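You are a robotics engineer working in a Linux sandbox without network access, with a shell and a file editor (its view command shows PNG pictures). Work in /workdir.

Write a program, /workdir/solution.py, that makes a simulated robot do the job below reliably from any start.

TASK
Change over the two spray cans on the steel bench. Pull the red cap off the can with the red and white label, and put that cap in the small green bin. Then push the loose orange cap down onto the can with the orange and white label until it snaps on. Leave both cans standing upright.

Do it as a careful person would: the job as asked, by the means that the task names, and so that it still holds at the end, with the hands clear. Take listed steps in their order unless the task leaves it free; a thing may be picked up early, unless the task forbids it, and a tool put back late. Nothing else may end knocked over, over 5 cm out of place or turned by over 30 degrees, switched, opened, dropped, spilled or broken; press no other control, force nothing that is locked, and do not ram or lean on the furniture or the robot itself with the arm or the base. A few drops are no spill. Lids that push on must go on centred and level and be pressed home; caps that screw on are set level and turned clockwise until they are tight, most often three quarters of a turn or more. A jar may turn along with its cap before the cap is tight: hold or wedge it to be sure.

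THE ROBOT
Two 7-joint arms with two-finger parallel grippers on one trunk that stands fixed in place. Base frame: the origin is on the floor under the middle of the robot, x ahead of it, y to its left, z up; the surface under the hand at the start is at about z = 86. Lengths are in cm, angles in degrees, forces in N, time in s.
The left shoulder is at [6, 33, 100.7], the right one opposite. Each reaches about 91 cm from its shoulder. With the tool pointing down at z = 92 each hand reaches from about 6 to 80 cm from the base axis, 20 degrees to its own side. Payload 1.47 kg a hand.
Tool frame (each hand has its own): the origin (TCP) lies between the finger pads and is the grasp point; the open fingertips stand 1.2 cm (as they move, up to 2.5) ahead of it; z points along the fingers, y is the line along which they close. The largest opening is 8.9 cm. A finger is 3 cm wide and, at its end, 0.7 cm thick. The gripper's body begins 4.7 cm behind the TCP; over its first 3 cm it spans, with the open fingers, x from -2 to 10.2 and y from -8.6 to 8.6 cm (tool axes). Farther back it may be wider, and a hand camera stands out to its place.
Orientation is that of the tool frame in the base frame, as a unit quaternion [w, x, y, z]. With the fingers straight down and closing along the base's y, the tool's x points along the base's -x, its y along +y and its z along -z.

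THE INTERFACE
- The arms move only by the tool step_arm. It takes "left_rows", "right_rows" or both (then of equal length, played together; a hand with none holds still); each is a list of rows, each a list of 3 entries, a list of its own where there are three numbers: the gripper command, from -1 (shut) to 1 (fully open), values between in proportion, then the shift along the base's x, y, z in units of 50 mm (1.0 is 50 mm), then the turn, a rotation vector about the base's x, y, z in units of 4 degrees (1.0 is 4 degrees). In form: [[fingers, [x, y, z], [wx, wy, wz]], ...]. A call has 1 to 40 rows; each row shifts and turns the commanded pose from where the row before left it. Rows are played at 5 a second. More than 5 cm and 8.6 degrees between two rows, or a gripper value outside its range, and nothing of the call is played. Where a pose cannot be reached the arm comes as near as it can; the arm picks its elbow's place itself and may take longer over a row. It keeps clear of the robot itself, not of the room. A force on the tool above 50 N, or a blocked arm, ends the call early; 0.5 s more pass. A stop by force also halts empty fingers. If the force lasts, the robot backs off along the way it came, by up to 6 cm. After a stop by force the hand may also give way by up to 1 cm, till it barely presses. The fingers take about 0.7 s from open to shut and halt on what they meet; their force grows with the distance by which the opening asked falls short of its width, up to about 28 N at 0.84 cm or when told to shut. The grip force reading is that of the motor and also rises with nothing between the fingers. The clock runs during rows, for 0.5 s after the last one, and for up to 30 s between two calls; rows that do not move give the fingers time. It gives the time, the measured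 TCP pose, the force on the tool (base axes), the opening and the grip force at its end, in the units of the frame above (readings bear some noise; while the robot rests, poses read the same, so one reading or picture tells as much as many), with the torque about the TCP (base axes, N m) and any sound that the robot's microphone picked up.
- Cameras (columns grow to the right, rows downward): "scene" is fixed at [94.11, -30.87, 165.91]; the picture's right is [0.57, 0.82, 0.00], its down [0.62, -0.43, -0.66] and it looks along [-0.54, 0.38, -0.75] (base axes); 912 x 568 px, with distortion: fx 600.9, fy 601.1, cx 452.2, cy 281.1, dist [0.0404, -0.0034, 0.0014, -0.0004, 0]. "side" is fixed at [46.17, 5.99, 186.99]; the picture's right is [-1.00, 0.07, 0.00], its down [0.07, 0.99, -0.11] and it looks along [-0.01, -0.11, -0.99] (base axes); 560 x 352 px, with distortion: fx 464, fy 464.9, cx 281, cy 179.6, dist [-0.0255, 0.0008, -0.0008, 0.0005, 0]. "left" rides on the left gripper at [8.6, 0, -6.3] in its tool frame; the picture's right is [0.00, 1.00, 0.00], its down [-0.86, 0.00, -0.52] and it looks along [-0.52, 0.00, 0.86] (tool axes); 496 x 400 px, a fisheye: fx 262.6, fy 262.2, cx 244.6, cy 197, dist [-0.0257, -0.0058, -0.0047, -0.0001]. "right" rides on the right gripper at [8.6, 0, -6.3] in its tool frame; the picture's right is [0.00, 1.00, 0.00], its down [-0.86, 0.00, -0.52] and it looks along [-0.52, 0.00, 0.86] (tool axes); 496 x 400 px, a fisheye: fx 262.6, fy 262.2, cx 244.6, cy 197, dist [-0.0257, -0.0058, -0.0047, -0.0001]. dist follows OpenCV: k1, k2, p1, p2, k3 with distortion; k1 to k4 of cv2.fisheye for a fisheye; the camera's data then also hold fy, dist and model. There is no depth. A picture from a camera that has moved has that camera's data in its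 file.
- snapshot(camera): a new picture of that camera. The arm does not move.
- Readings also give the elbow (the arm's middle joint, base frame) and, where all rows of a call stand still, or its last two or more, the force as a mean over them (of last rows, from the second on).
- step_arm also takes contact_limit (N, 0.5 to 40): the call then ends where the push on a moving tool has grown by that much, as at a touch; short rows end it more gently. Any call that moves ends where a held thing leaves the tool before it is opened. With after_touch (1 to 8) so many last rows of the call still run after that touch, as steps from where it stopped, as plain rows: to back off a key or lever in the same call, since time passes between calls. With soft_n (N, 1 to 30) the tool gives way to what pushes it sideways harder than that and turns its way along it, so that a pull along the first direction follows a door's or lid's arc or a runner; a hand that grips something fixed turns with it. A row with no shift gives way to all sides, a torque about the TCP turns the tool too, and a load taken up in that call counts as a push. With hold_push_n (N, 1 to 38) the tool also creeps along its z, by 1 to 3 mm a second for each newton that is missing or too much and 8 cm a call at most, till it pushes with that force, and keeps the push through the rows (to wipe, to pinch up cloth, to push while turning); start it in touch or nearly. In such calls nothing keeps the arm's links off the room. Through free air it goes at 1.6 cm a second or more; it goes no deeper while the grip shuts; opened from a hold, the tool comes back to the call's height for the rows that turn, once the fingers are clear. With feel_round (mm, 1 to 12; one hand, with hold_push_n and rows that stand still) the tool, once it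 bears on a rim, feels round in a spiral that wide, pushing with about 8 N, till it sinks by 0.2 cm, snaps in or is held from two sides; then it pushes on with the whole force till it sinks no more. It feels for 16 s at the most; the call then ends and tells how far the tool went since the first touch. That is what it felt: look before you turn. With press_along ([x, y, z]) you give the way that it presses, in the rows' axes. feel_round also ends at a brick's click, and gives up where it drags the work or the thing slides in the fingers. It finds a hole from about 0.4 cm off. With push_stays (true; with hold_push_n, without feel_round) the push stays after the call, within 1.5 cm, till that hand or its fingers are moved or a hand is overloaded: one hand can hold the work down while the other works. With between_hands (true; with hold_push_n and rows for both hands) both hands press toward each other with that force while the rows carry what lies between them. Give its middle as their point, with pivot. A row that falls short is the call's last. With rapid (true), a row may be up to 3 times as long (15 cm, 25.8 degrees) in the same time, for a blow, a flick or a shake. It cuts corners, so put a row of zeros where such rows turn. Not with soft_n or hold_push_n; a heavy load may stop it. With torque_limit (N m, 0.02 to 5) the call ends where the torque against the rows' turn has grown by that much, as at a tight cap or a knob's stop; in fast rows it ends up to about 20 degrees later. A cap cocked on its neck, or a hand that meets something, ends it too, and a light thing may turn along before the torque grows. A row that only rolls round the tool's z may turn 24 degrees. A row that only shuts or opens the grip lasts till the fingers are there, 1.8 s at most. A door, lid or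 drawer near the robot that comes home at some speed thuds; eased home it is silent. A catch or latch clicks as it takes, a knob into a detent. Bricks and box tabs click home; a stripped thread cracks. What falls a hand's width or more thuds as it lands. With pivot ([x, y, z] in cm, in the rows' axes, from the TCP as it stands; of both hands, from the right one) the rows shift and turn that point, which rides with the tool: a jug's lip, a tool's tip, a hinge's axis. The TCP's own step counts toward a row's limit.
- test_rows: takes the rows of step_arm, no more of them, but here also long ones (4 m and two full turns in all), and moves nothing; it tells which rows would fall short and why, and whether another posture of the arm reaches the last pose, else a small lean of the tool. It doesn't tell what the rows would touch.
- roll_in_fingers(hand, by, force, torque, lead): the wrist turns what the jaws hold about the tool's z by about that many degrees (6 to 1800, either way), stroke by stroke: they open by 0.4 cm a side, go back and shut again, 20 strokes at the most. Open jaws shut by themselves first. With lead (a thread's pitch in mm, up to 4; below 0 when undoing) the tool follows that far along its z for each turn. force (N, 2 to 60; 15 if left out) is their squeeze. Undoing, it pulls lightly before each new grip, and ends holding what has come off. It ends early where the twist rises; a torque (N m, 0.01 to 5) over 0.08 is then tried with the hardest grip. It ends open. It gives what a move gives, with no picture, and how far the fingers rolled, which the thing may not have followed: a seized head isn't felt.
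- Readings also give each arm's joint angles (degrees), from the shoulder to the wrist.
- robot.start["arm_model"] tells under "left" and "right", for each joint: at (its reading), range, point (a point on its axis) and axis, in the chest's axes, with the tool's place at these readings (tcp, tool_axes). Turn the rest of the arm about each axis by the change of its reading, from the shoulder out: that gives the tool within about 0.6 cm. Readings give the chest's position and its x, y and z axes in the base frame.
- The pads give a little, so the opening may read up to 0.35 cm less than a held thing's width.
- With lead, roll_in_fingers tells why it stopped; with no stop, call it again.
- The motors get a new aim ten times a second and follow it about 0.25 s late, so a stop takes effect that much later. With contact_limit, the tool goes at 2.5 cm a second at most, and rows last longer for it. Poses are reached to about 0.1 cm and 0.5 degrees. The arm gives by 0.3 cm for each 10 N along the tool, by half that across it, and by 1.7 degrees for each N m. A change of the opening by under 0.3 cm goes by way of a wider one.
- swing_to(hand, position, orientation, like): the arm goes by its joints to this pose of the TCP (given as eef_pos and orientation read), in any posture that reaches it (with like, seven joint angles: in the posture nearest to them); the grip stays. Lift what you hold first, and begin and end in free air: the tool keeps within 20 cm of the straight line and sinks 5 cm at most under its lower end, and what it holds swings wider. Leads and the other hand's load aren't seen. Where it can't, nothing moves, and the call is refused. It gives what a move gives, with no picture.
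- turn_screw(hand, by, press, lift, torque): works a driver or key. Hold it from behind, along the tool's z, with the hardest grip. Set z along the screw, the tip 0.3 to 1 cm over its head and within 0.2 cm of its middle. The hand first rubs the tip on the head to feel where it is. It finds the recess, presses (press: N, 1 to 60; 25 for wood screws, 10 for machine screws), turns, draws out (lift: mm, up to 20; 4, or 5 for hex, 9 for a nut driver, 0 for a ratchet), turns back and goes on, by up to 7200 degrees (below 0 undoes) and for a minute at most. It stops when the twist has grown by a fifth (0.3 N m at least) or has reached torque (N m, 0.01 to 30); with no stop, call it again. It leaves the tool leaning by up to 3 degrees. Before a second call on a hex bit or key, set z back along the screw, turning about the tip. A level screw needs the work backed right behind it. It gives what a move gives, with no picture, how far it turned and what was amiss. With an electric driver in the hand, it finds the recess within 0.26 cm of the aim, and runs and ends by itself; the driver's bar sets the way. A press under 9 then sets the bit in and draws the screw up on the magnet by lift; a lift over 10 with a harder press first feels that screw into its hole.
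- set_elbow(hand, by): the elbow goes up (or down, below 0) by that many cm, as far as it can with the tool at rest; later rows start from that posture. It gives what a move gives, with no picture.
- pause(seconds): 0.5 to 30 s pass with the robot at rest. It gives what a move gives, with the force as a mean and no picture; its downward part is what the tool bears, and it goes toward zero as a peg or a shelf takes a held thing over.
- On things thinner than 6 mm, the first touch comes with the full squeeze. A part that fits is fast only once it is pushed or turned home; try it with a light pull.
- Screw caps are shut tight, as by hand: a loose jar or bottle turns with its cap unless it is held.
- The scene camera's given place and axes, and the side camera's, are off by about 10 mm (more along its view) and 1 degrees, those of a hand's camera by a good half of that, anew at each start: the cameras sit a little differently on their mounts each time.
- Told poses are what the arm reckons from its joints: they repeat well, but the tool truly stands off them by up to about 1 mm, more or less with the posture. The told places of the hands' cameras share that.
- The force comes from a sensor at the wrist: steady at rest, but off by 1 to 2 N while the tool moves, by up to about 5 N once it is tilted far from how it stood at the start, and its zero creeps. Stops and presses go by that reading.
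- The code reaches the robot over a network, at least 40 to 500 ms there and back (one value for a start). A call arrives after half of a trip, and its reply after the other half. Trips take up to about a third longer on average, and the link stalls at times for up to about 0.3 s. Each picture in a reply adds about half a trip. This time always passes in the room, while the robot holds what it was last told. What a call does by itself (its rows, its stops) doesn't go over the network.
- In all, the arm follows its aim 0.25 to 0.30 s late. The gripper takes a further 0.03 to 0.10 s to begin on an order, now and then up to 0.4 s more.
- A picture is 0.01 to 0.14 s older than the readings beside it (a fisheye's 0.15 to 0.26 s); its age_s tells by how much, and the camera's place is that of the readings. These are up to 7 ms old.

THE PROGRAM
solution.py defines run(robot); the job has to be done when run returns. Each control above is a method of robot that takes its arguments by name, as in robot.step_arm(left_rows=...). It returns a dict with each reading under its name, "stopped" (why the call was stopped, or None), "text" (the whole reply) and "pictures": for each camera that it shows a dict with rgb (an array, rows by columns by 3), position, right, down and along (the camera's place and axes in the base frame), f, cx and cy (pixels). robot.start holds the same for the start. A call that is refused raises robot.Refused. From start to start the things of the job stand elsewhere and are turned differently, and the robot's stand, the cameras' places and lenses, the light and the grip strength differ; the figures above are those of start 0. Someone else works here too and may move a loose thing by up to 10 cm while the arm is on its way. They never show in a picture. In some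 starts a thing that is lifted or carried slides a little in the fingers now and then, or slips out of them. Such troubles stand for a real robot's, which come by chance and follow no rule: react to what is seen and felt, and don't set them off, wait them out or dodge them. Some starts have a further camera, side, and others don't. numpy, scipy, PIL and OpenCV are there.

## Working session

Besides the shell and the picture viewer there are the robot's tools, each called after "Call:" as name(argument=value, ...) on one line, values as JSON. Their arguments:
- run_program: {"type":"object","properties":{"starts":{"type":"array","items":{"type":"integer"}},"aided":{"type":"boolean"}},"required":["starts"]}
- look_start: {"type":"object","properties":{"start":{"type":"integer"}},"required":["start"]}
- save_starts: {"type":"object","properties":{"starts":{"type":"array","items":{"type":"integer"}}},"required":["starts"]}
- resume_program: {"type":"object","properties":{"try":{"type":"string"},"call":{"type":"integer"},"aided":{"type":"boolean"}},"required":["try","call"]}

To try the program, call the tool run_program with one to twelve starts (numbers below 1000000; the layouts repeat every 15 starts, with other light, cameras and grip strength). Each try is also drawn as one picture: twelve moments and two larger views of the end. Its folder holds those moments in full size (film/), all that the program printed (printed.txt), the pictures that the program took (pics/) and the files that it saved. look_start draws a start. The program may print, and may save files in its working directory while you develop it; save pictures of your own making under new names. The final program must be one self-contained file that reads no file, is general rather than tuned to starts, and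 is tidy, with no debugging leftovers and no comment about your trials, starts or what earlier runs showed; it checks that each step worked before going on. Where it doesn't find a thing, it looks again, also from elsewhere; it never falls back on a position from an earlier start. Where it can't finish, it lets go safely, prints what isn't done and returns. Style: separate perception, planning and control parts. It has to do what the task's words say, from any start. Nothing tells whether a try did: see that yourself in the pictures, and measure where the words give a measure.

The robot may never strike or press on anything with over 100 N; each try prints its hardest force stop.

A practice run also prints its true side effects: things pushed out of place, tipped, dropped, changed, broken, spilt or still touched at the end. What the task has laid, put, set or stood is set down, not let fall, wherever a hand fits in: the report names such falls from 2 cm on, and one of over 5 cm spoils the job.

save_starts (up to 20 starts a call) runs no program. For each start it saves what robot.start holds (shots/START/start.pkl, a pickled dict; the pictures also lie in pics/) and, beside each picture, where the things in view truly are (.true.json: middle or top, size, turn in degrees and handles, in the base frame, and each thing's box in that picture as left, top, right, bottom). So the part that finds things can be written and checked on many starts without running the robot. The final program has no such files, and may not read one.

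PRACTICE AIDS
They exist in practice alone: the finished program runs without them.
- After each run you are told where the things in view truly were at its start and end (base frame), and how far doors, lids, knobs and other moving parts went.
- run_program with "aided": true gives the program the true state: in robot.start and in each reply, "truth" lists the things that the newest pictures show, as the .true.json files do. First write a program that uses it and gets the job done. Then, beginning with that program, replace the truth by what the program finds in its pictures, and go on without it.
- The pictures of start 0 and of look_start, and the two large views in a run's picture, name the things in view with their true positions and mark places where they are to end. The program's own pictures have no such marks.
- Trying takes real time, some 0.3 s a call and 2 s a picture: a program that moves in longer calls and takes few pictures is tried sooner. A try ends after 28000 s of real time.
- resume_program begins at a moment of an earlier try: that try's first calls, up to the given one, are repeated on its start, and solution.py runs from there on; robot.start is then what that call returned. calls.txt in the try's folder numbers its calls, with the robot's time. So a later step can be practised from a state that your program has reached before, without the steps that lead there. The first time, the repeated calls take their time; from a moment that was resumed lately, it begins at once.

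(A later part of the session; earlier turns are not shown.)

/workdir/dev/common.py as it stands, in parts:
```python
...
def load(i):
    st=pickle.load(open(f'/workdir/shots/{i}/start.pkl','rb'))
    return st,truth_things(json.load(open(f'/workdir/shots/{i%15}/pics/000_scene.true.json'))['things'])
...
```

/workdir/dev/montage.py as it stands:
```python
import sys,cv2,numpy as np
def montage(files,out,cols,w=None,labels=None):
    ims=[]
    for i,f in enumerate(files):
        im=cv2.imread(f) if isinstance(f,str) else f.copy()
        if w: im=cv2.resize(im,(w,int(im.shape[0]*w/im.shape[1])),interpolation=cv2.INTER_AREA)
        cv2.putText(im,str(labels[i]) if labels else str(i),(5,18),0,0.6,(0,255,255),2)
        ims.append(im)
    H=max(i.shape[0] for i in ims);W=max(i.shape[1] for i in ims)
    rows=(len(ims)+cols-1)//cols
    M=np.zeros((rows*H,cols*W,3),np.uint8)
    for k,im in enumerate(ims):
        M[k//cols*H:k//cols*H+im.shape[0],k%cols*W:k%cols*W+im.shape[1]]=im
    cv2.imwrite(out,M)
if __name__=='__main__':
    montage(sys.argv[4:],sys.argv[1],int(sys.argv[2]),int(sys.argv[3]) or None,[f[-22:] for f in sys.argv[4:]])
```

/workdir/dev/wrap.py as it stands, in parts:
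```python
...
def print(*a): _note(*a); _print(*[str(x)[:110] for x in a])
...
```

```bash
cd /workdir && cut -c1-210 runs/012_start2013/detail.txt | sed 's/| gbin[^|]*//' | awk '/LOOK11 /{p=1} p' | head -75
```

```text
   LOOK11 1.1s | rcap [67.6  8.7 88.8] | ocap [42.1  5.  88.3] | rcan [45.8 17. ] | ocan [45.8 -4.9]
   LOOK12 1.1s | rcap [67.6  8.7 88.8] | ocap [42.1  5.  88.3] | rcan [45.8 17. ] | ocan [45.8 -4.9]
   t119.3 l n17 limNone [  42.     5.   100.  -115.9    0.    90. ] F [-0.2, 0.0, -0.1] w 8.89 J [ 111   67 -113  110   60  101 -123] 
   LOOK13 1.1s | rcap [67.6  8.7 88.8] | ocap [42.1  5.  88.3] | rcan [45.8 17.1] | ocan [45.9 -5. ]
   t124.6 l n6 lim6.0 [  42.1    5.    94.7 -115.9   -0.1   89.9] F [-0.3, 0.3, -0.1] w 8.89 J [ 112   70 -108  116   64   96 -124] 
   LOOK14 1.1s | rcap [67.6  8.6 88.8] | ocap [42.1  5.1 88.3] | rcan [45.8 17.1] | ocan [45.9 -5. ]
   t129.8 l n6 lim6.0 [  42.2    5.1   89.1 -115.9   -0.1   89.9] F [0.0, 0.2, 0.0] w 8.89 J [ 113   73 -102  120   70   92 -125] 
   LOOK15 0.9s | rcap [67.6  8.6 88.8] | ocap [42.1  5.1 88.3] | rcan [45.8 17. ] | ocan [45.9 -5. ]
   t133.4 l n3 limNone [  42.2    5.1   89.1 -115.8   -0.1   89.9] F [0.1, 0.2, -0.1] w 6.61 J [ 113   73 -102  120   70   92 -125] 
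   t136.4 l n11 limNone [  42.2    5.2  100.1 -115.8   -0.1   89.9] F [0.2, 0.1, -0.6] w 6.61 J [ 111   67 -113  110   60  102 -123] 
   LOOK16 0.9s | rcap [67.6  8.6 88.8] | ocap [42.2  4.9 99.3] ax[ 0.02 -0.06  1.  ] | rcan [45.8 17. ] | ocan [45.9 -5. ]
   t139.7 l n3 limNone [  42.2    5.2  100.1 -115.8   -0.1   89.9] F [0.0, 0.1, -0.4] w 6.61 J [ 111   67 -113  110   60  102 -123] 
   t143.1 l n14 limNone [  45.6   -4.   109.9 -128.8   -0.1   87.2] F [0.2, 0.2, -0.2] w 0.0 J [  94   53 -103   74   59  111 -118] {'stopped': 'stopped in row 12 (left hand): the held thing left the tool; the 
Trying again: the left hand didn't arrive: stopped in row 12 (left hand): the held thing left the tool; the commanded pose is now the measured one.
   t145.0 l n3 limNone [  45.5   -4.   110.  -128.8   -0.    87.3] F [0.0, 0.1, -0.3] w 8.89 J [  94   53 -103   74   59  111 -118] 
   t149.3 l n16 limNone [ 48.   37.  116.  -55.2  -0.   44.9] F [0.2, 0.2, -0.4] w 8.89 J [  82   36 -134  115   68  107 -105] 
   LOOK17 1.0s | rcap [67.6  8.7 88.8] | rcan [45.8 17. ] | ocan [45.8 -5. ]
   t154.2 l n9 limNone [ 64.1  25.9 120.  -70.   -0.   60.1] F [-0.4, 0.4, -0.3] w 8.89 J [ 38  35 -79  59  68 109 -85] 
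   t157.0 r n9 limNone [ 64.1 -25.9 120.   69.8  -0.1  60.3] F [-0.2, -0.1, -0.8] w 8.89 J [ 18  20 -34  62  41  95 -77] 
   LOOK18 1.0s | rcap [67.5  8.7 88.8] | rcan [45.7 17. ] | ocan [45.7 -5. ]
   t162.5 r n12 limNone [ 53.9 -22.1 124.    0.4   0.4  54.7] F [0.2, 0.0, -0.5] w 8.89 J [ 26 -20  -8 106 -15  60  22] 
   t165.9 l n12 limNone [ 54.   22.  124.    0.1  -0.3  54.8] F [0.1, 0.6, -0.4] w 8.89 J [  93   60 -134  100   64   89  -27] 
   LOOK19 1.5s | rcap [67.5  8.6 88.8] | ocap [67.5  8.7 89.3] ax[-0.93 -0.03  0.37] | rcan [45.8 17. ] | ocan [45.8 -5. ]
Trying again: no clear way was found.
   t175.8 r n13 limNone [ 53.9 -43.  122.   54.6  -0.4  44.9] F [-0.4, -0.2, -0.1] w 8.89 J [ 42 -12 -65  93  33  82 -80] 
   t179.2 l n11 limNone [ 48.   37.  116.  -55.    0.3  45.2] F [-0.3, 0.5, -0.4] w 8.89 J [ 100   28 -143  116   60   96 -100] 
   LOOK20 1.1s | rcap [67.5  8.7 88.8] | ocap [67.4  8.6 89.5] ax[-0.92 -0.09  0.39] | rcan [45.8 17. ] | ocan [45.8 -5. ]
Trying again: no clear way was found.
   LOOK21 1.1s | rcap [67.5  8.7 88.8] | ocap [67.3  8.6 89.4] ax[-0.91 -0.18  0.39] | rcan [45.8 17. ] | ocan [45.8 -5. ]
   t194.8 l n15 limNone [ 67.2   8.7 100.4  11.3   0.   90. ] F [-0.1, 0.5, -0.3] w 8.89 J [ 48  62 -80  46  63 103  13] 
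   LOOK22 1.5s | rcap [67.5  8.7 88.8] | ocap [67.4  8.7 89.4] ax[-0.91 -0.09  0.4 ] | rcan [45.7 17.1] | ocan [45.8 -5. ]
   t200.3 l n6 lim6.0 [67.1  8.6 95.2 10.6 -0.  89.9] F [0.1, -0.1, -0.2] w 8.89 J [ 55  65 -82  58  65  97   8] 
   LOOK23 1.4s | rcap [67.6  8.7 88.8] | ocap [67.3  8.7 89.1] ax[-0.96 -0.11  0.27] | rcan [45.8 17.1] | ocan [45.8 -4.9]
   t206.0 l n7 lim6.0 [67.   8.7 89.2 11.3 -0.1 90. ] F [-0.1, -0.1, -0.1] w 8.89 J [ 59  69 -82  66  68  91   6] 
   LOOK24 0.8s | rcap [67.6  8.7 88.8] | rcan [45.8 17. ] | ocan [45.8 -4.9]
   t209.5 l n3 limNone [67.   8.7 89.2 11.1  0.  90. ] F [-0.1, 0.2, -0.1] w 6.51 J [ 59  69 -82  66  68  91   6] 
   t212.4 l n11 limNone [ 67.    8.7 100.2  11.1  -0.1  90. ] F [0.1, 0.0, -0.4] w 6.51 J [ 49  61 -80  48  62 102  12] 
   LOOK25 1.0s | rcap [67.5  8.7 88.8] | rcan [45.8 17. ] | ocan [45.8 -4.9]
   t215.8 l n3 limNone [ 67.    8.7 100.2  11.3   0.   90. ] F [0.1, 0.0, -0.2] w 6.51 J [ 50  61 -80  48  62 102  12] 
   t218.8 l n36 limNone [ 57.7  11.9 111.6  26.   -0.4  99. ] F [-1.0, -0.7, 1.9] w 0.0 J [ 54  49 -88  51  60 121  24] {'stopped': 'stopped in row 11 (left hand): the held thing left the tool; the commanded po
Trying again: the left hand didn't arrive: stopped in row 11 (left hand): the held thing left the tool; the commanded pose is now the measured one.
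   t220.9 l n3 limNone [ 57.8  11.9 111.4  26.1  -0.4  99.1] F [-0.1, -0.2, -0.1] w 8.89 J [ 54  50 -88  51  60 121  24] 
   t225.2 l n16 limNone [ 48.   37.  115.9 -54.6   0.   44.7] F [0.2, 0.0, -0.1] w 8.89 J [ 109   26 -149  117   58   93  -98] 
   LOOK26 1.0s | rcap [67.5  8.7 88.8] | rcan [45.8 17. ] | ocan [45.9 -5. ]
   t230.1 l n9 limNone [ 63.9  25.9 120.1 -70.4  -0.2  60.3] F [0.4, -0.3, 0.0] w 8.89 J [ 138  -26 -122   63    4   87  -60] 
   t233.2 r n9 limNone [ 64.1 -25.9 120.   70.1  -0.   59.9] F [-0.3, 0.0, -0.8] w 8.89 J [ 31  26 -58  61  54 101 -82] 
   LOOK27 1.0s | rcap [67.6  8.7 88.8] | rcan [45.7 17. ] | ocan [45.8 -5. ]
   t238.8 r n12 limNone [ 53.9 -22.1 124.   -0.    0.   54.8] F [0.0, 0.0, 0.1] w 8.89 J [ 50 -22 -25 105 -26  64  29] 
   t242.3 l n12 limNone [ 54.   22.1 123.9  -0.   -0.1  54.8] F [0.1, 0.3, -0.4] w 8.89 J [ 118   40 -131  104   38   69  -13] 
   LOOK28 1.1s | rcap [67.6  8.7 88.8] | rcan [45.8 17. ] | ocan [45.8 -5. ]
Trying again: not in sight: the orange cap.
   t247.8 l n11 limNone [ 54.   37.  116.  -55.    0.   45.1] F [0.4, -0.1, -0.1] w 8.89 J [ 125   12 -153  108   51   81  -91] 
   t253.7 r n24 limNone [ 54.  -43.  122.   84.9   0.1  45.3] F [-0.3, -0.2, -0.9] w 8.89 J [103 -38 -98  63   7 105 -82] 
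   LOOK29 1.0s | rcap [67.5  8.7 88.8] | rcan [45.7 17. ] | ocan [45.8 -5. ]
   t258.6 l n9 limNone [ 64.   25.9 120.  -70.   -0.1  60.2] F [0.4, 0.1, -0.1] w 8.89 J [ 146  -22 -138   64   12   87  -64] 
   t261.7 r n10 limNone [ 64.  -25.9 120.   70.3  -0.   60.1] F [0.1, 0.2, -0.7] w 8.89 J [ 132  -31 -108   64   -6   86  -55] 
   LOOK30 1.1s | rcap [67.5  8.7 88.8] | rcan [45.7 17. ] | ocan [45.7 -5. ]
   t267.2 r n12 limNone [ 54.  -22.1 124.   -0.3  -0.   54.8] F [0.0, -0.3, -0.1] w 8.89 J [ 108   48 -130  102   48   76  -20] 
   t271.1 l n14 limNone [ 53.9  22.  124.   -0.1   0.   54.8] F [0.6, 0.3, -0.1] w 8.89 J [ 132   31 -136  104   24   64   -5] 
   LOOK31 1.1s | rcap [67.5  8.6 88.8] | rcan [45.8 17. ] | ocan [45.7 -5. ]
Trying again: not in sight: the orange cap.
   t276.6 r n11 limNone [ 54.1 -37.  116.   55.2   0.1  45. ] F [-0.3, 0.1, -0.6] w 8.89 J [ 116   13 -145  108   53   83  -92] 
   t279.3 l n8 limNone [ 54.   37.  116.  -24.9  -0.2  45.1] F [0.3, 0.5, 0.2] w 8.89 J [ 133   27 -155  124   52   57  -66] 
   LOOK32 1.1s | rcap [67.5  8.7 88.8] | rcan [45.7 17. ] | ocan [45.7 -5. ]
   t284.8 l n11 limNone [ 64.   26.  120.  -70.    0.2  60.2] F [0.0, 0.3, 0.1] w 8.89 J [ 148  -20 -141   64   14   87  -66] 
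   t287.6 r n9 limNone [ 64.  -25.9 120.   69.9   0.1  59.9] F [0.0, 0.2, -0.6] w 8.86 J [ 142  -23 -131   64   10   87  -63] 
   LOOK33 1.3s | rcap [67.5  8.6 88.8] | rcan [45.7 17. ] | ocan [45.7 -5. ]
   t293.9 l n14 limNone [ 54.   22.  123.9  -0.   -0.1  54.7] F [0.3, 0.3, 0.1] w 8.89 J [ 136   30 -137  105   22   62   -3] 
   t297.8 r n14 limNone [ 53.9 -22.  124.    0.1  -0.1  55.1] F [-0.1, -0.6, 0.1] w 8.89 J [ 127   34 -133  104   29   66   -8] 
   LOOK34 1.2s | rcap [67.5  8.6 88.8] | rcan [45.7 17. ] | ocan [45.7 -5. ]
Trying again: not in sight: the orange cap.
   t302.6 l n8 limNone [ 54.   37.  116.  -25.2  -0.1  45. ] F [-0.1, 0.5, -0.1] w 8.89 J [ 135   27 -156  124   51   57  -66] 
   t305.9 r n11 limNone [ 54.1 -37.  116.   54.9  -0.1  45.1] F [-0.3, -0.1, -0.6] w 8.89 J [ 124   12 -153  108   51   81  -91] 
   LOOK35 1.0s | rcap [67.5  8.7 88.8] | rcan [45.7 17. ] | ocan [45.7 -5. ]
   t310.8 r n9 limNone [ 64.  -26.  120.   69.8   0.   59.9] F [-0.3, -0.2, -0.5] w 8.89 J [ 145  -21 -137   64   13   87  -64] 
```

View /workdir/runs/012_start2013/film.png

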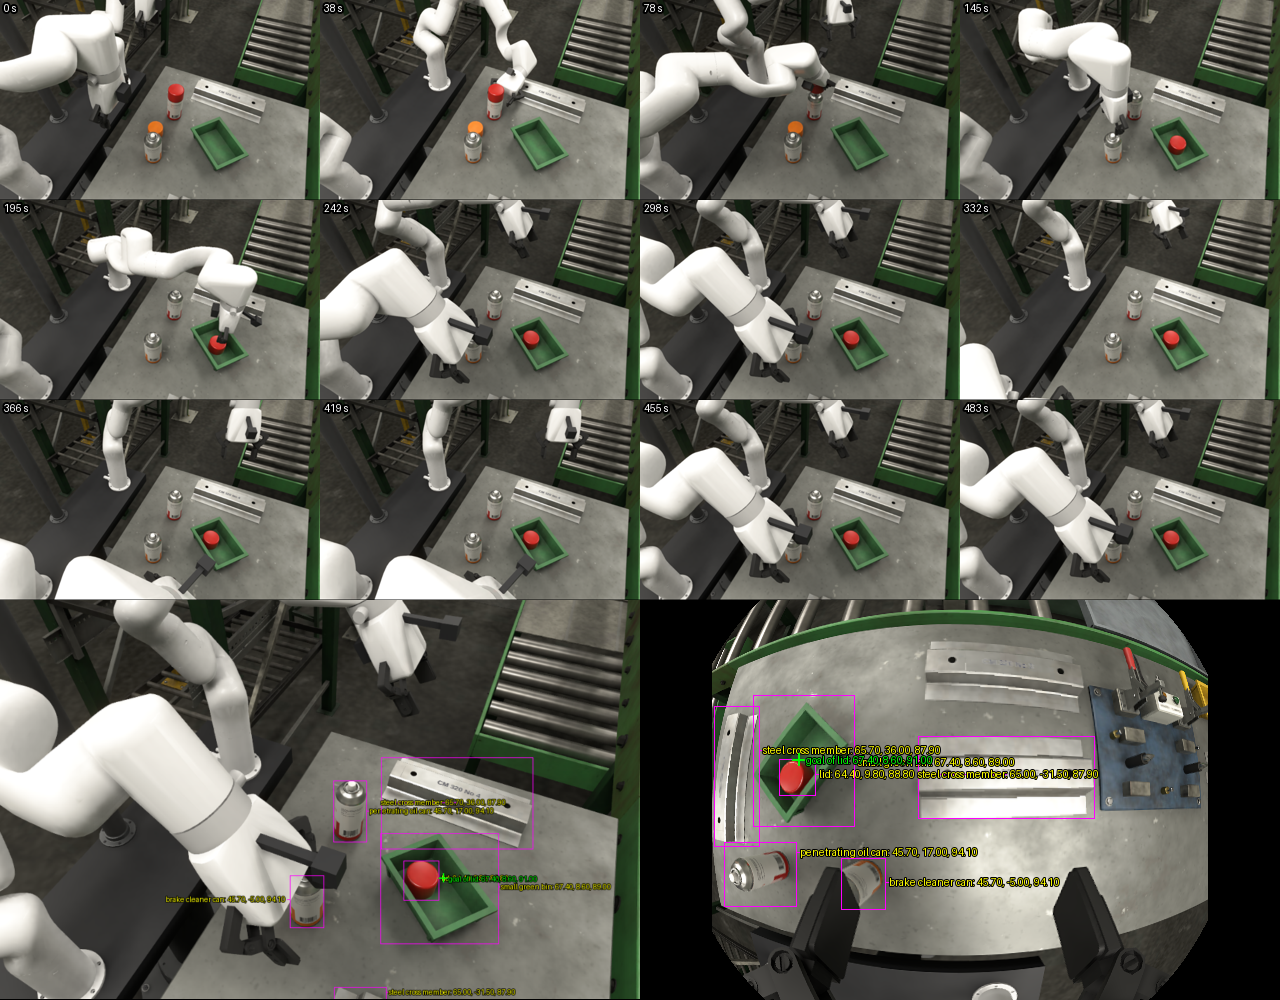

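```bash
cd /workdir/dev && python3 v4.py 012_start2013 "orange cap" 19 21 | cut -c1-100; cd ..; cut -c1-230 runs/012_start2215/detail.txt | sed 's/| gbin.*//' | awk '/LOOK8 /{p=1} p' | head -52
```

```text
19 [67.74  8.73 89.04] [-0.04  0.06  1.  ] False 2.55 0.816
   0 32 31 [-1.4 -1.9 -1.  -1.3 -1.2 -0.4 -0.3 -0.5 -0.5 -0.1 -0.1  0.1  0.2  0.2  0.5  0.1  0.1 -0.
   1 33 24 [-0.3 -0.4  0.1  0.1 -0.  -0.4 -0.5 -0.8 -1.  -0.9 -0.7 -1.3 -1.  -1.  -0.4 -0.6 -0.3 -0.
   2 36 32 [-0.3 -0.5 -0.5 -0.6 -0.5 -0.6 -0.8 -0.6 -0.5 -0.2 -0.3 -0.1 -0.8 -0.9 -1.1 -1.  -0.5 -0.
   3 24 24 [ 0.3 -0.4 -0.7 -0.3 -0.3 -0.2 -0.4 -0.5 -0.4 -0.4 -0.7 -0.4 -0.4 -0.1 -1.3 -1.3 -1.8 -1.
21 [67.32  8.65 89.41] [-0.91 -0.17  0.38] False 2.55 0.7727272727272727
   0 32 26 [ 1.7  1.4  0.7  0.5  1.1  1.7  1.8  1.1 -0.3  1.5  1.1  0.5 -0.4 -1.  -0.9 -0.4  0.1  0.
   1 36 32 [ 0.6  0.8  1.7  1.9  2.1  0.9 -0.  -1.1 -1.9 -1.5 -0.9  0.1  0.9  1.   0.7  0.2 -0.4 -0.
   2 35 34 [-1.  -1.2 -1.9 -1.5 -0.1  1.   1.6  1.4  1.2  0.7  0.1  0.3  0.4  1.   1.2  1.3  0.3 -1.
   3 29 28 [ 1.8  1.3  0.6  0.1 -0.5 -0.7 -0.3 -0.1  0.5  0.7  0.4 -0.  -0.5 -0.6 -0.8 -0.1  0.4  0.
   LOOK8 0.2s | rcap [ 69.3  10.8 101.3] | ocap [41.9 -0.  88.3] 
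   t55.7 l n3 limNone [ 69.   11.9 103.1 -77.9  -0.2  37.8] F [-3.8, -0.5, 2.5] w 6.6 J [  36   32  -43   86   76   78 -103] 
   t56.9 l n3 limNone [ 69.   11.9 103.1 -77.9  -0.2  37.8] F [-3.7, -0.3, 2.5] w 6.6 J [  36   32  -43   86   76   78 -103] 
   t61.6 l n20 lim35.0 [ 69.   11.9 108.6 -77.8   0.1  37.8] F [0.4, -0.5, 0.2] w 6.6 J [ 35  30 -43  80  73  80 -98] {'heard': 'pop'}
   t63.1 r n3 lim3.0 [69.1 10.9 95.3 54.9 -0.2  5.1] F [-0.3, 0.1, 1.0] w 6.56 J [  52   42  -29   94  147   51 -139] {'stopped': 'stopped in row 3 (right hand): the force on the tool changed by as much as was asked; the '}
   t64.6 r n3 limNone [69.1 10.9 95.3 54.9 -0.2  5.1] F [-0.3, 0.2, 0.2] w 8.88 J [  52   42  -29   94  147   51 -139] 
   t66.6 r n7 limNone [65.4  5.5 95.2 54.9 -0.2  5. ] F [-0.4, 0.2, 0.1] w 8.88 J [  53   32  -30  110  144   57 -144] 
   t72.0 r n21 limNone [ 54.  -37.  116.   54.8   0.2  44.9] F [-0.4, 0.0, 0.0] w 8.88 J [ 35 -19 -49 111  30  67 -77] 
   LOOK9 0.3s | rcap [ 69.5  10.9 106.6] ax[ 0.05 -0.04  1.  ] | ocap [42.  -0.1 88.3] 
   t74.4 l n3 limNone [ 69.   11.9 108.5 -77.8   0.1  37.8] F [0.5, -0.4, 0.6] w 6.6 J [ 35  30 -43  80  73  80 -98] 
   t80.1 l n23 limNone [ 87.9   5.8  97.6 -47.1   0.2  34.8] F [0.3, -0.2, -0.3] w 6.6 J [ 25  68 -37  37  84  48 -67] 
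   t81.4 l n3 limNone [ 87.9   5.8  97.6 -47.1   0.2  34.8] F [0.4, -0.4, 0.1] w 6.6 J [ 25  68 -37  37  84  48 -67] 
   LOOK10 0.8s | rcap [88.8  5.2 95.7] ax[ 0.16 -0.09  0.98] | ocap [42.  -0.1 88.3] 
Trying again: the red cap has turned in the fingers.
   LOOK11 0.6s | rcap [88.8  5.2 95.7] ax[ 0.16 -0.1   0.98] | ocap [42.  -0.1 88.3] 
   t85.5 l n3 limNone [ 87.9   5.8  97.6 -47.    0.1  34.8] F [0.4, -0.3, -0.1] w 6.6 J [ 25  68 -37  37  84  48 -67] 
   t94.6 l n40 limNone [ 54.3   3.3 100.  -92.7   0.5 112.2] F [0.4, 0.0, -0.2] w 6.6 J [ 76  43 -61  71  16  92 -72] 
   t95.9 l n3 limNone [ 55.5   3.5  96.3 -90.1   0.4 114.4] F [0.0, -0.2, -0.3] w 6.6 J [ 73  48 -59  70  17  90 -70] 
   t97.1 l n3 limNone [ 55.5   3.5  96.3 -90.1   0.2 114.4] F [0.0, -0.2, -0.2] w 6.6 J [ 73  48 -59  70  16  90 -70] 
   LOOK12 0.2s | rcap [55.7  5.  94.5] ax[ 0.   -0.97  0.25] | ocap [42.1 -0.1 88.3] 
Trying again: the red cap has turned in the fingers.
   LOOK13 0.2s | rcap [55.8  5.1 94.5] ax[ 0.   -0.97  0.24] | ocap [42.1 -0.1 88.3] 
   t100.4 l n3 limNone [ 55.5   3.5  96.3 -90.1   0.2 114.4] F [-0.1, -0.1, -0.2] w 6.6 J [ 73  48 -59  70  16  90 -70] 
   t109.5 l n40 limNone [86.3  5.5 99.7 11.1 -0.  37. ] F [0.3, -0.4, -0.1] w 6.6 J [ 48  76 -76  44  49  40  27] 
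   t110.5 l n2 limNone [87.   5.6 97.8 12.7 -0.2 38. ] F [0.5, -0.5, -0.5] w 6.6 J [ 44  79 -75  37  47  43  32] 
   t111.7 l n3 limNone [87.   5.6 97.8 12.7 -0.2 38. ] F [0.5, -0.6, -0.5] w 6.6 J [ 44  79 -75  37  47  43  32] 
   LOOK14 0.6s | rcap [88.   6.1 95.9] ax[0.22 0.   0.98] | ocap [42.  -0.1 88.3] 
Trying again: the red cap has turned in the fingers.
   LOOK15 0.6s | rcap [88.1  6.1 95.9] ax[ 0.17 -0.01  0.99] | ocap [42.  -0.1 88.3] 
   t115.7 l n3 limNone [87.   5.6 97.8 12.7 -0.2 38. ] F [0.5, -0.7, -0.7] w 6.6 J [ 44  79 -75  37  47  43  32] 
   t122.6 l n29 limNone [58.7  0.2 95.5 40.2 -0.  28.8] F [0.7, -0.6, -0.3] w 6.6 J [104  91 -96  95  40  59  62] 
   t123.8 l n3 limNone [58.7  0.2 95.5 40.2 -0.  28.8] F [0.7, -0.6, -0.5] w 6.6 J [104  91 -96  95  40  59  62] 
   LOOK16 0.2s | rcap [59.8  1.3 93.8] ax[-0.14 -0.07  0.99] | ocap [41.9 -0.1 88.3] 
   t125.8 l n2 limNone [58.5  0.2 95.5 40.2 -0.  28.8] F [0.6, -0.6, -0.6] w 6.6 J [104  91 -96  95  40  59  62] 
   t130.7 l n20 lim4.0 [58.6  0.2 90.3 40.4  0.  28.8] F [0.9, -0.3, 0.0] w 6.6 J [104  95 -92  96  42  57  65] {'stopped': 'stopped in row 20 (left hand): the force on the tool changed by as much as was asked; the '}
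   t131.9 l n3 limNone [58.6  0.2 90.3 40.3 -0.  29. ] F [0.6, -0.6, -0.4] w 6.6 J [104  95 -92  96  42  57  65] 
   t133.3 l n3 limNone [58.6  0.2 90.3 40.1  0.1 28.8] F [0.6, -0.6, -0.3] w 7.68 J [104  95 -92  96  42  57  64] 
   t135.2 l n6 limNone [58.6  0.2 95.5 40.1  0.1 28.8] F [0.6, -0.6, -0.5] w 7.68 J [104  91 -96  95  39  59  62] 
   t136.6 l n3 limNone [58.6  0.2 95.5 40.1  0.1 28.8] F [0.6, -0.8, -0.4] w 8.88 J [104  91 -96  95  39  59  62] 
   t141.3 l n18 limNone [ 54.   37.  116.  -25.2  -0.1  44.9] F [0.4, -0.9, -0.1] w 8.88 J [ 134   27 -156  124   52   57  -67] 
   LOOK17 0.3s | rcap [59.9  1.1 88.2] ax[-0.02  0.02  1.  ] | ocap [42.  -0.1 88.3] 
   t152.2 r n17 limNone [ 59.8   1.  100.   94.8   0.2  90. ] F [-0.2, -0.3, 0.5] w 8.88 J [ 50  38 -31  62  18  84 -71] 
   LOOK18 0.2s | rcap [60.   0.9 88.2] ax[-0.01 -0.02  1.  ] | ocap [42.  -0.2 88.3] 
   t156.2 r n6 lim6.0 [60.   0.9 94.5 94.8  0.2 90. ] F [-0.4, -0.4, 0.3] w 8.88 J [ 53  39 -32  71  20  76 -73] 
   LOOK19 0.2s | rcap [60.   0.9 88.2] ax[-0.   -0.01  1.  ] | ocap [42.  -0.2 88.3] 
   t160.2 r n6 lim6.0 [60.   1.  89.  95.3 -0.3 90.3] F [-0.2, -0.2, 0.5] w 8.88 J [ 53  41 -30  77  20  68 -74] 
   LOOK20 0.2s | rcap [60.   1.  88.2] ax[-0.  0.  1.] | ocap [42.  -0.1 88.3] 
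   t162.8 r n3 limNone [60.   1.  89.  95.3 -0.3 90.3] F [-0.3, -0.3, 0.6] w 6.48 J [ 53  41 -30  77  20  67 -74] 
   t165.7 r n11 limNone [ 60.    1.  100.1  95.3  -0.3  90.3] F [-0.3, -0.3, -0.2] w 6.48 J [ 51  38 -32  62  19  84 -72] 
   LOOK21 0.2s | rcap [60.1  1.  99.3] ax[0.   0.01 1.  ] | ocap [42.1 -0.1 88.3] 
   t168.0 r n3 limNone [ 60.    0.9 100.   95.3  -0.3  90.3] F [-0.2, -0.4, 0.0] w 6.48 J [ 51  38 -32  62  19  84 -72] 
   t170.5 r n7 limNone [58.6 -1.7 94.5 99.8 -0.  89.7] F [-0.5, -0.5, 0.2] w 6.48 J [ 53  32 -31  81  17  71 -79] 
```

View /workdir/dev/v.png

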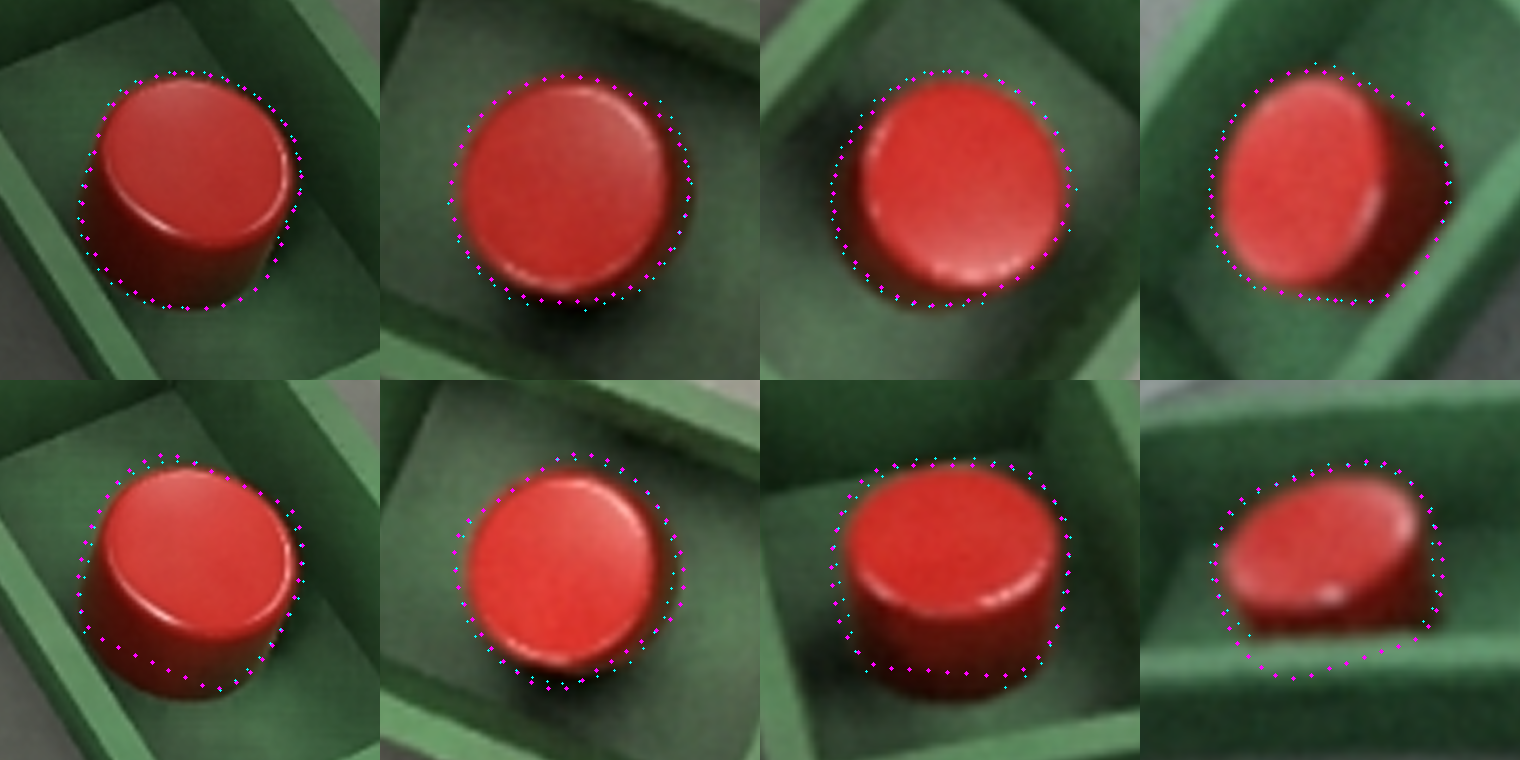

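```bash
cd /workdir/dev && python3 v4.py 012_start2215 "red cap" 9 10 14 | cut -c1-100
```

```text
9 [ 69.51  10.84 106.64] [ 0.04 -0.04  1.  ] False 2.275 0.9891304347826086
   0 34 34 [-0.1 -0.   0.2  0.2  0.1  0.1 -0.1  0.  -0.   0.   0.2 -0.2  0.   0.1  0.1  0.3  0.3 -0.
   1 20 20 [ 0.8  0.7  1.   0.8 -0.1  0.  -0.   0.   0.1  0.1  0.2  0.3  0.5  0.6  0.5  0.3  0.2  0.
   2 38 37 [-0.3 -0.5  0.2 -0.   0.2  0.1 -0.   0.3  0.4  0.2  0.6  0.6  0.6  0.6  0.8  0.7  0.1  0.
10 [88.83  5.18 95.72] [ 0.16 -0.09  0.98] False 1.925 0.8279569892473119
   0 36 29 [ 1.9  1.4  1.4  1.2  1.2  1.2  0.9  0.9  0.7  0.7  0.6  0.8  0.6  0.5  0.3  0.4  0.7 -0.
   1 10 10 [1.3 1.5 1.5 1.3 1.4 1.4 1.2 1.1 0.8 0.5]
   2 37 37 [-1.4 -1.9 -1.8 -2.3 -2.1 -1.5 -1.  -0.2 -0.  -1.  -1.4 -0.6  0.2  0.6  1.3  0.8  0.6  1.
   3 10 9 [0.9 0.8 0.8 1.  0.5 0.4 0.1 0.3 0.5]
14 [88.02  6.16 95.88] [ 0.22 -0.01  0.98] False 1.575 0.7411764705882353
   0 33 19 [ 2.7  2.5  1.3  1.1  0.8  0.3 -0.2 -0.5 -0.3 -0.6 -0.6 -0.9 -0.8 -0.7 -0.7 -1.1  0.7  1.
   1 8 8 [1.3 1.7 1.6 1.5 1.  1.1 1.  0.7]
   2 37 37 [-0.4  0.  -0.1 -0.7 -0.5 -1.2 -1.5 -1.6 -1.  -0.6 -0.8 -1.4 -0.7 -1.1 -1.7 -0.9 -0.2  0.
   3 7 7 [1.  0.4 0.8 0.7 0.1 1.5 0.8]
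```

View /workdir/dev/v.png

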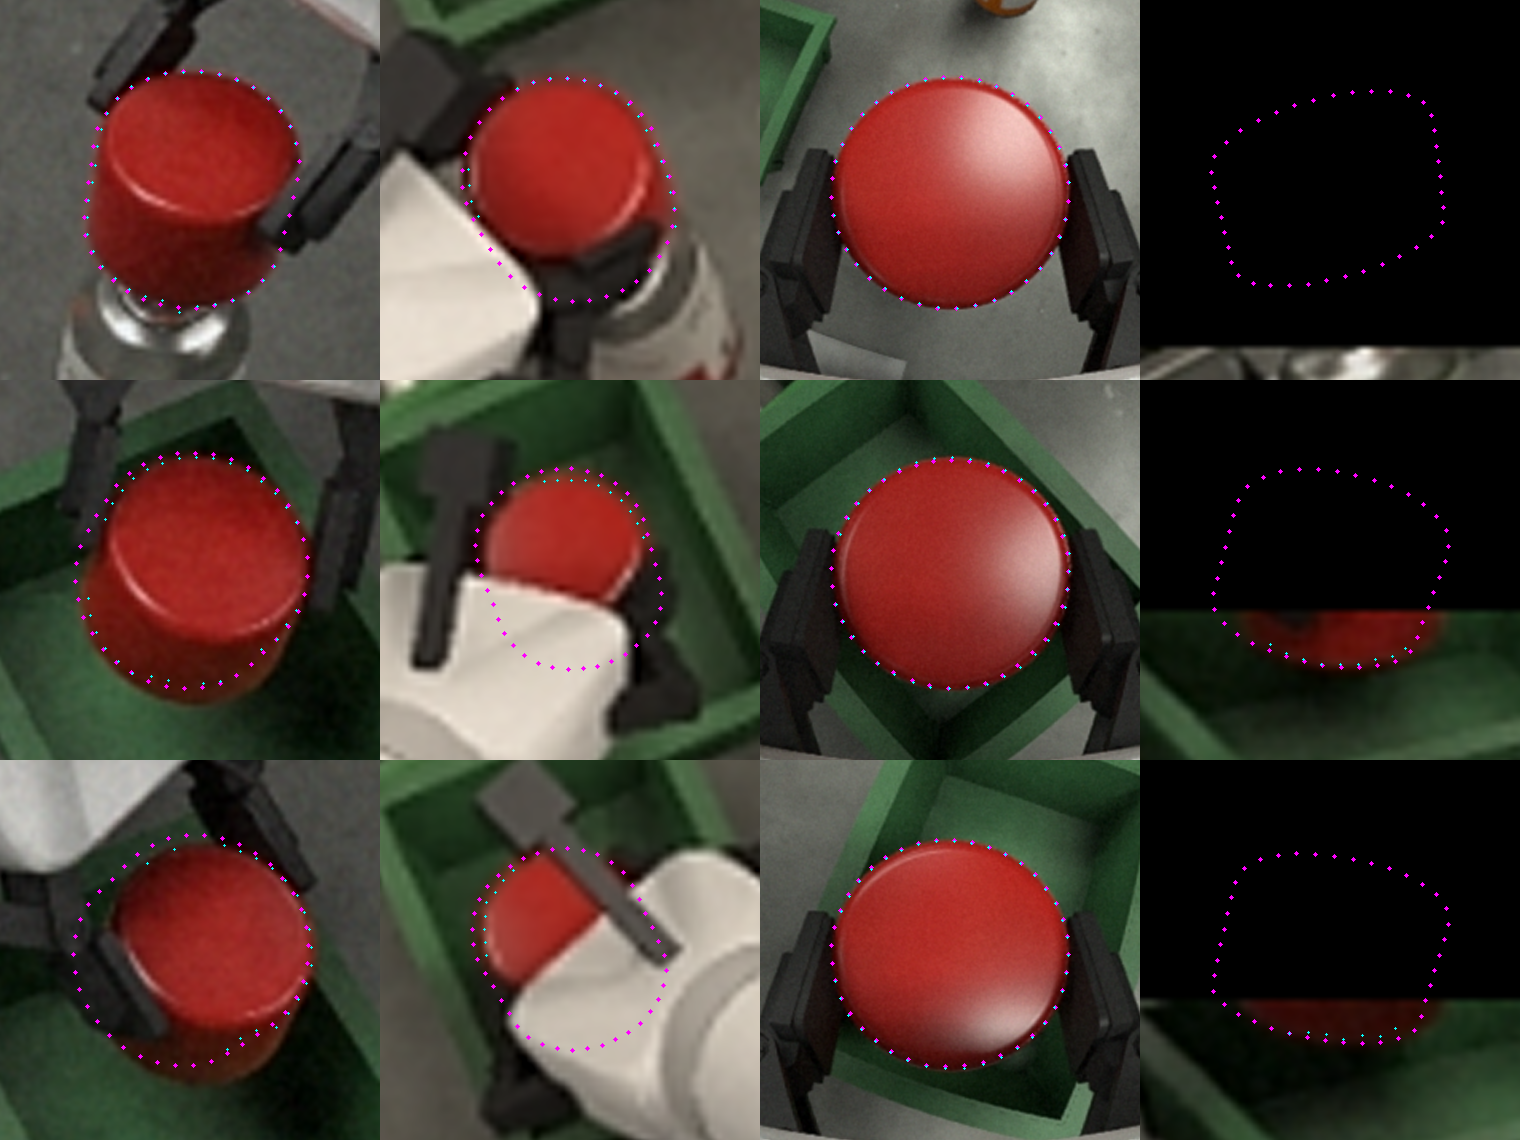

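```bash
cd /workdir; cut -c1-200 runs/012_start3023/detail.txt | sed 's/| ocap[^|]*//; s/| rcan.*//' | awk '/LOOK9 /{p=1} p' | head -20; cd dev; cat > inhand.py <<'EOF'
from common import *
for d in sorted(glob.glob('/workdir/runs/0*/log.pkl')):
    if d.split('/')[3][:3] not in sys.argv[1:]: continue
    L=pickle.load(open(d,'rb')); o=''
    for k,t in enumerate(L['takes']):
        n=t['held']
        if n:
            e=t['expected'][n]; f=t['found'].get(n)
            if f is None: o+=f' {k}{n[0]}:lost'; continue
            dp=np.linalg.norm(f['place']-e['place']); da=np.degrees(np.arccos(np.clip(f['axes'][:,2]@e['axes'][:,2],-1,1)))
            o+=f' {k}{n[0]}:{dp:.1f}/{da:.0f}'
    print(d.split('/')[3],o)
EOF
python3 inhand.py 009 010 012
```

```text
   LOOK9 0.2s | rcap [ 51.9   1.8 106.7] ax[-0.01 -0.01  1.  ] | gbin [68.2  0.1] 
   t82.5 r n3 limNone [ 51.9   1.9 107.6  74.1  -0.   75.1] F [0.1, 0.1, -0.2] w 6.55 J [ 59  11 -28  90  16  70 -47] 
   t88.0 r n21 limNone [68.2  0.2 96.8 67.3 -0.1 75.7] F [0.0, 0.1, -0.1] w 6.55 J [ 40  44 -27  60  30  71 -54] 
   t89.3 r n3 limNone [68.2  0.2 96.8 67.3 -0.1 75.7] F [0.1, 0.2, -0.2] w 6.55 J [ 40  44 -27  60  30  71 -54] 
   LOOK10 0.2s | rcap [68.2  0.1 95.9] ax[0.02 0.03 1.  ] | gbin [68.2  0. ] 
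   t91.3 r n2 limNone [68.2  0.1 96.8 67.3 -0.1 75.7] F [0.2, 0.2, -0.1] w 6.55 J [ 40  44 -27  60  30  71 -54] 
   t95.4 r n25 lim4.0 [68.2  0.2 92.6 67.3 -0.1 75.7] F [0.1, 0.0, 0.7] w 6.47 J [ 41  45 -26  66  31  65 -55] {'stopped': 'stopped in row 17 (right hand): the force on the tool changed by as much as 
   t96.7 r n3 limNone [68.2  0.2 92.6 67.3 -0.1 75.7] F [-0.2, 0.1, 0.4] w 6.47 J [ 41  45 -26  66  31  65 -55] 
   t98.4 r n5 limNone [68.2  0.1 96.8 67.3 -0.1 75.8] F [0.2, 0.2, -0.2] w 6.47 J [ 39  44 -26  60  29  70 -53] 
Trying again: the red cap met something on its way down.
   t105.0 r n28 limNone [ 53.9 -37.  116.1  54.7   0.3  45. ] F [0.0, 0.4, 0.0] w 6.47 J [ 28 -17 -44 110  33  69 -80] 
   LOOK11 0.2s | rcap [ 55.1 -35.4 112.4] ax[-0.28 -0.42  0.86] | gbin [68.2  0.1] 
   LOOK12 0.2s | rcap [ 55.1 -35.4 112.3] ax[-0.28 -0.42  0.86] | gbin [68.2  0.1] 
   t108.7 r n3 limNone [ 54.  -37.  116.1  54.7   0.3  45. ] F [-0.1, 0.4, -0.2] w 6.47 J [ 28 -17 -44 110  33  69 -80] 
   t115.8 r n28 limNone [68.2  0.4 99.9 77.4 -0.3 75.3] F [0.2, 0.2, -0.2] w 6.47 J [ 37  47 -26  50  31  80 -62] 
   t117.0 r n3 limNone [68.2  0.4 99.9 77.4 -0.3 75.3] F [0.0, 0.2, -0.2] w 6.47 J [ 37  47 -26  50  31  80 -62] 
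   LOOK13 0.4s | rcap [68.2 -0.1 95.6] ax[-0.03  0.14  0.99] | gbin [68.2  0.1] 
   t119.3 r n2 limNone [ 68.2   0.6 100.   77.4   0.4  75.7] F [0.2, 0.2, -0.1] w 6.47 J [ 36  48 -25  46  31  82 -61] 
   t125.4 r n25 lim4.0 [68.3  0.6 93.1 77.4  0.3 75.7] F [0.0, -0.2, 0.5] w 6.47 J [ 40  48 -27  59  34  71 -65] {'stopped': 'stopped in row 25 (right hand): the force on the tool changed by as much a
   t126.6 r n3 limNone [68.3  0.6 93.1 77.4  0.3 75.7] F [0.0, -0.1, 0.1] w 6.47 J [ 40  48 -27  59  34  71 -65] 
009_start11  9r:0.1/2 10r:0.1/4 16o:0.1/1 17o:0.2/0
009_start12  9r:0.2/1 10r:0.5/1 11r:0.0/0 17o:0.2/0 18o:0.1/0
009_start14  9r:0.1/1 10r:0.3/2 16o:0.1/0 17o:0.1/0
009_start16  9r:0.2/1 10r:0.1/1 16o:0.1/1 17o:0.0/0
009_start18  9r:0.0/1 10r:0.1/1 16o:0.2/1 17o:0.0/1
009_start2  9r:0.1/1 10r:0.1/2 16o:0.1/0 17o:0.1/0
009_start20  9r:0.2/2 10r:0.1/4 16o:0.3/1 17o:0.1/0
009_start7  9r:0.1/0 10r:0.0/0 16o:0.2/0 17o:0.0/1
009_start8  9r:0.2/1 10r:0.2/2 16o:0.2/1 17o:0.6/3 18o:0.0/0
009_start9  9r:0.1/1 10r:0.0/2 16o:0.1/0 17o:0.1/0
010_start1001  9r:0.1/0 10r:0.8/6 11r:0.1/3 17o:0.2/1 22o:0.2/1 23o:0.4/1 24o:0.0/0
010_start1002  9r:0.1/1 10r:0.1/1 16o:0.2/1 21o:0.3/1 22o:0.2/0
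010_start1003  9r:0.1/2 10r:0.0/1 16o:0.1/0 17o:0.1/2
010_start1004  9r:0.2/1 10r:0.1/1 16o:0.0/0 17o:0.1/0
010_start1005  9r:0.1/0 10r:0.3/4 16o:0.1/0 17o:0.1/0
010_start1006  9r:0.2/1 10r:0.1/4 16o:0.1/0 17o:0.1/0
010_start1007  9r:0.1/1 10r:0.1/3 16o:0.1/1 17o:0.0/0
010_start1008  9r:0.1/1 10r:0.1/2 16o:0.1/1 17o:0.1/1
010_start1009  9r:0.0/1 10r:0.1/3 16o:0.1/1 17o:0.1/1
010_start1010  9r:0.1/2 10r:0.2/9 16o:0.1/0 17o:0.1/0
010_start1011  9r:0.1/1 10r:0.1/1 16o:0.1/1 21o:0.2/1 26o:0.2/1 27o:0.0/0
010_start1012  37r:0.2/1 38r:0.1/0 44o:0.4/1 45o:0.1/0
012_start2013  9r:0.1/1 10r:0.2/1 16o:0.2/4 25o:lost
012_start2114  9r:0.1/1 10r:0.1/1 16o:0.1/0 17o:0.1/1
012_start2215  9r:0.2/4 10r:0.2/10 11r:0.0/0 12r:0.4/15 13r:0.0/1 14r:0.2/13 15r:0.1/3 16r:0.2/10 21r:0.1/0 22r:0.0/0 27r:0.1/1 28r:0.0/0 33r:0.1/0 34r:0.3/16 35r:0.0/3 36r:0.4/18 37r:0.0/2 38r:0.4/19 39r:0.1/5 40r:0.1/7 45r:0.1/2 46r:0.1/12 47r:0.0/5 48r:0.1/7
012_start2316  9r:0.1/2 10r:0.1/1 16o:0.1/0 17o:0.0/0
012_start2417  9r:0.1/2 10r:0.0/4 16o:0.2/0 17o:0.1/0
012_start2518  9r:0.1/2 10r:0.1/3 16o:0.1/0 21o:0.1/1 22o:0.2/5 23o:0.1/1
012_start2619  9r:0.1/1 10r:0.3/5 16o:0.1/0 17o:0.1/0
012_start2720  9r:0.2/1 10r:0.1/4 16o:0.2/0 17o:0.1/0
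012_start2821  9r:0.1/1 10r:0.1/2 16o:0.1/1 17o:0.1/1
012_start2922  9r:0.1/0 10r:0.1/1 16o:0.1/1 17o:0.0/0
012_start3023  9r:0.2/0 10r:0.0/2 11r:3.2/2 12r:0.0/0 13r:0.3/9 19o:0.2/1 20o:0.1/1
012_start3124  9r:0.0/1 10r:0.1/4 16o:0.1/0 17o:0.1/0
```

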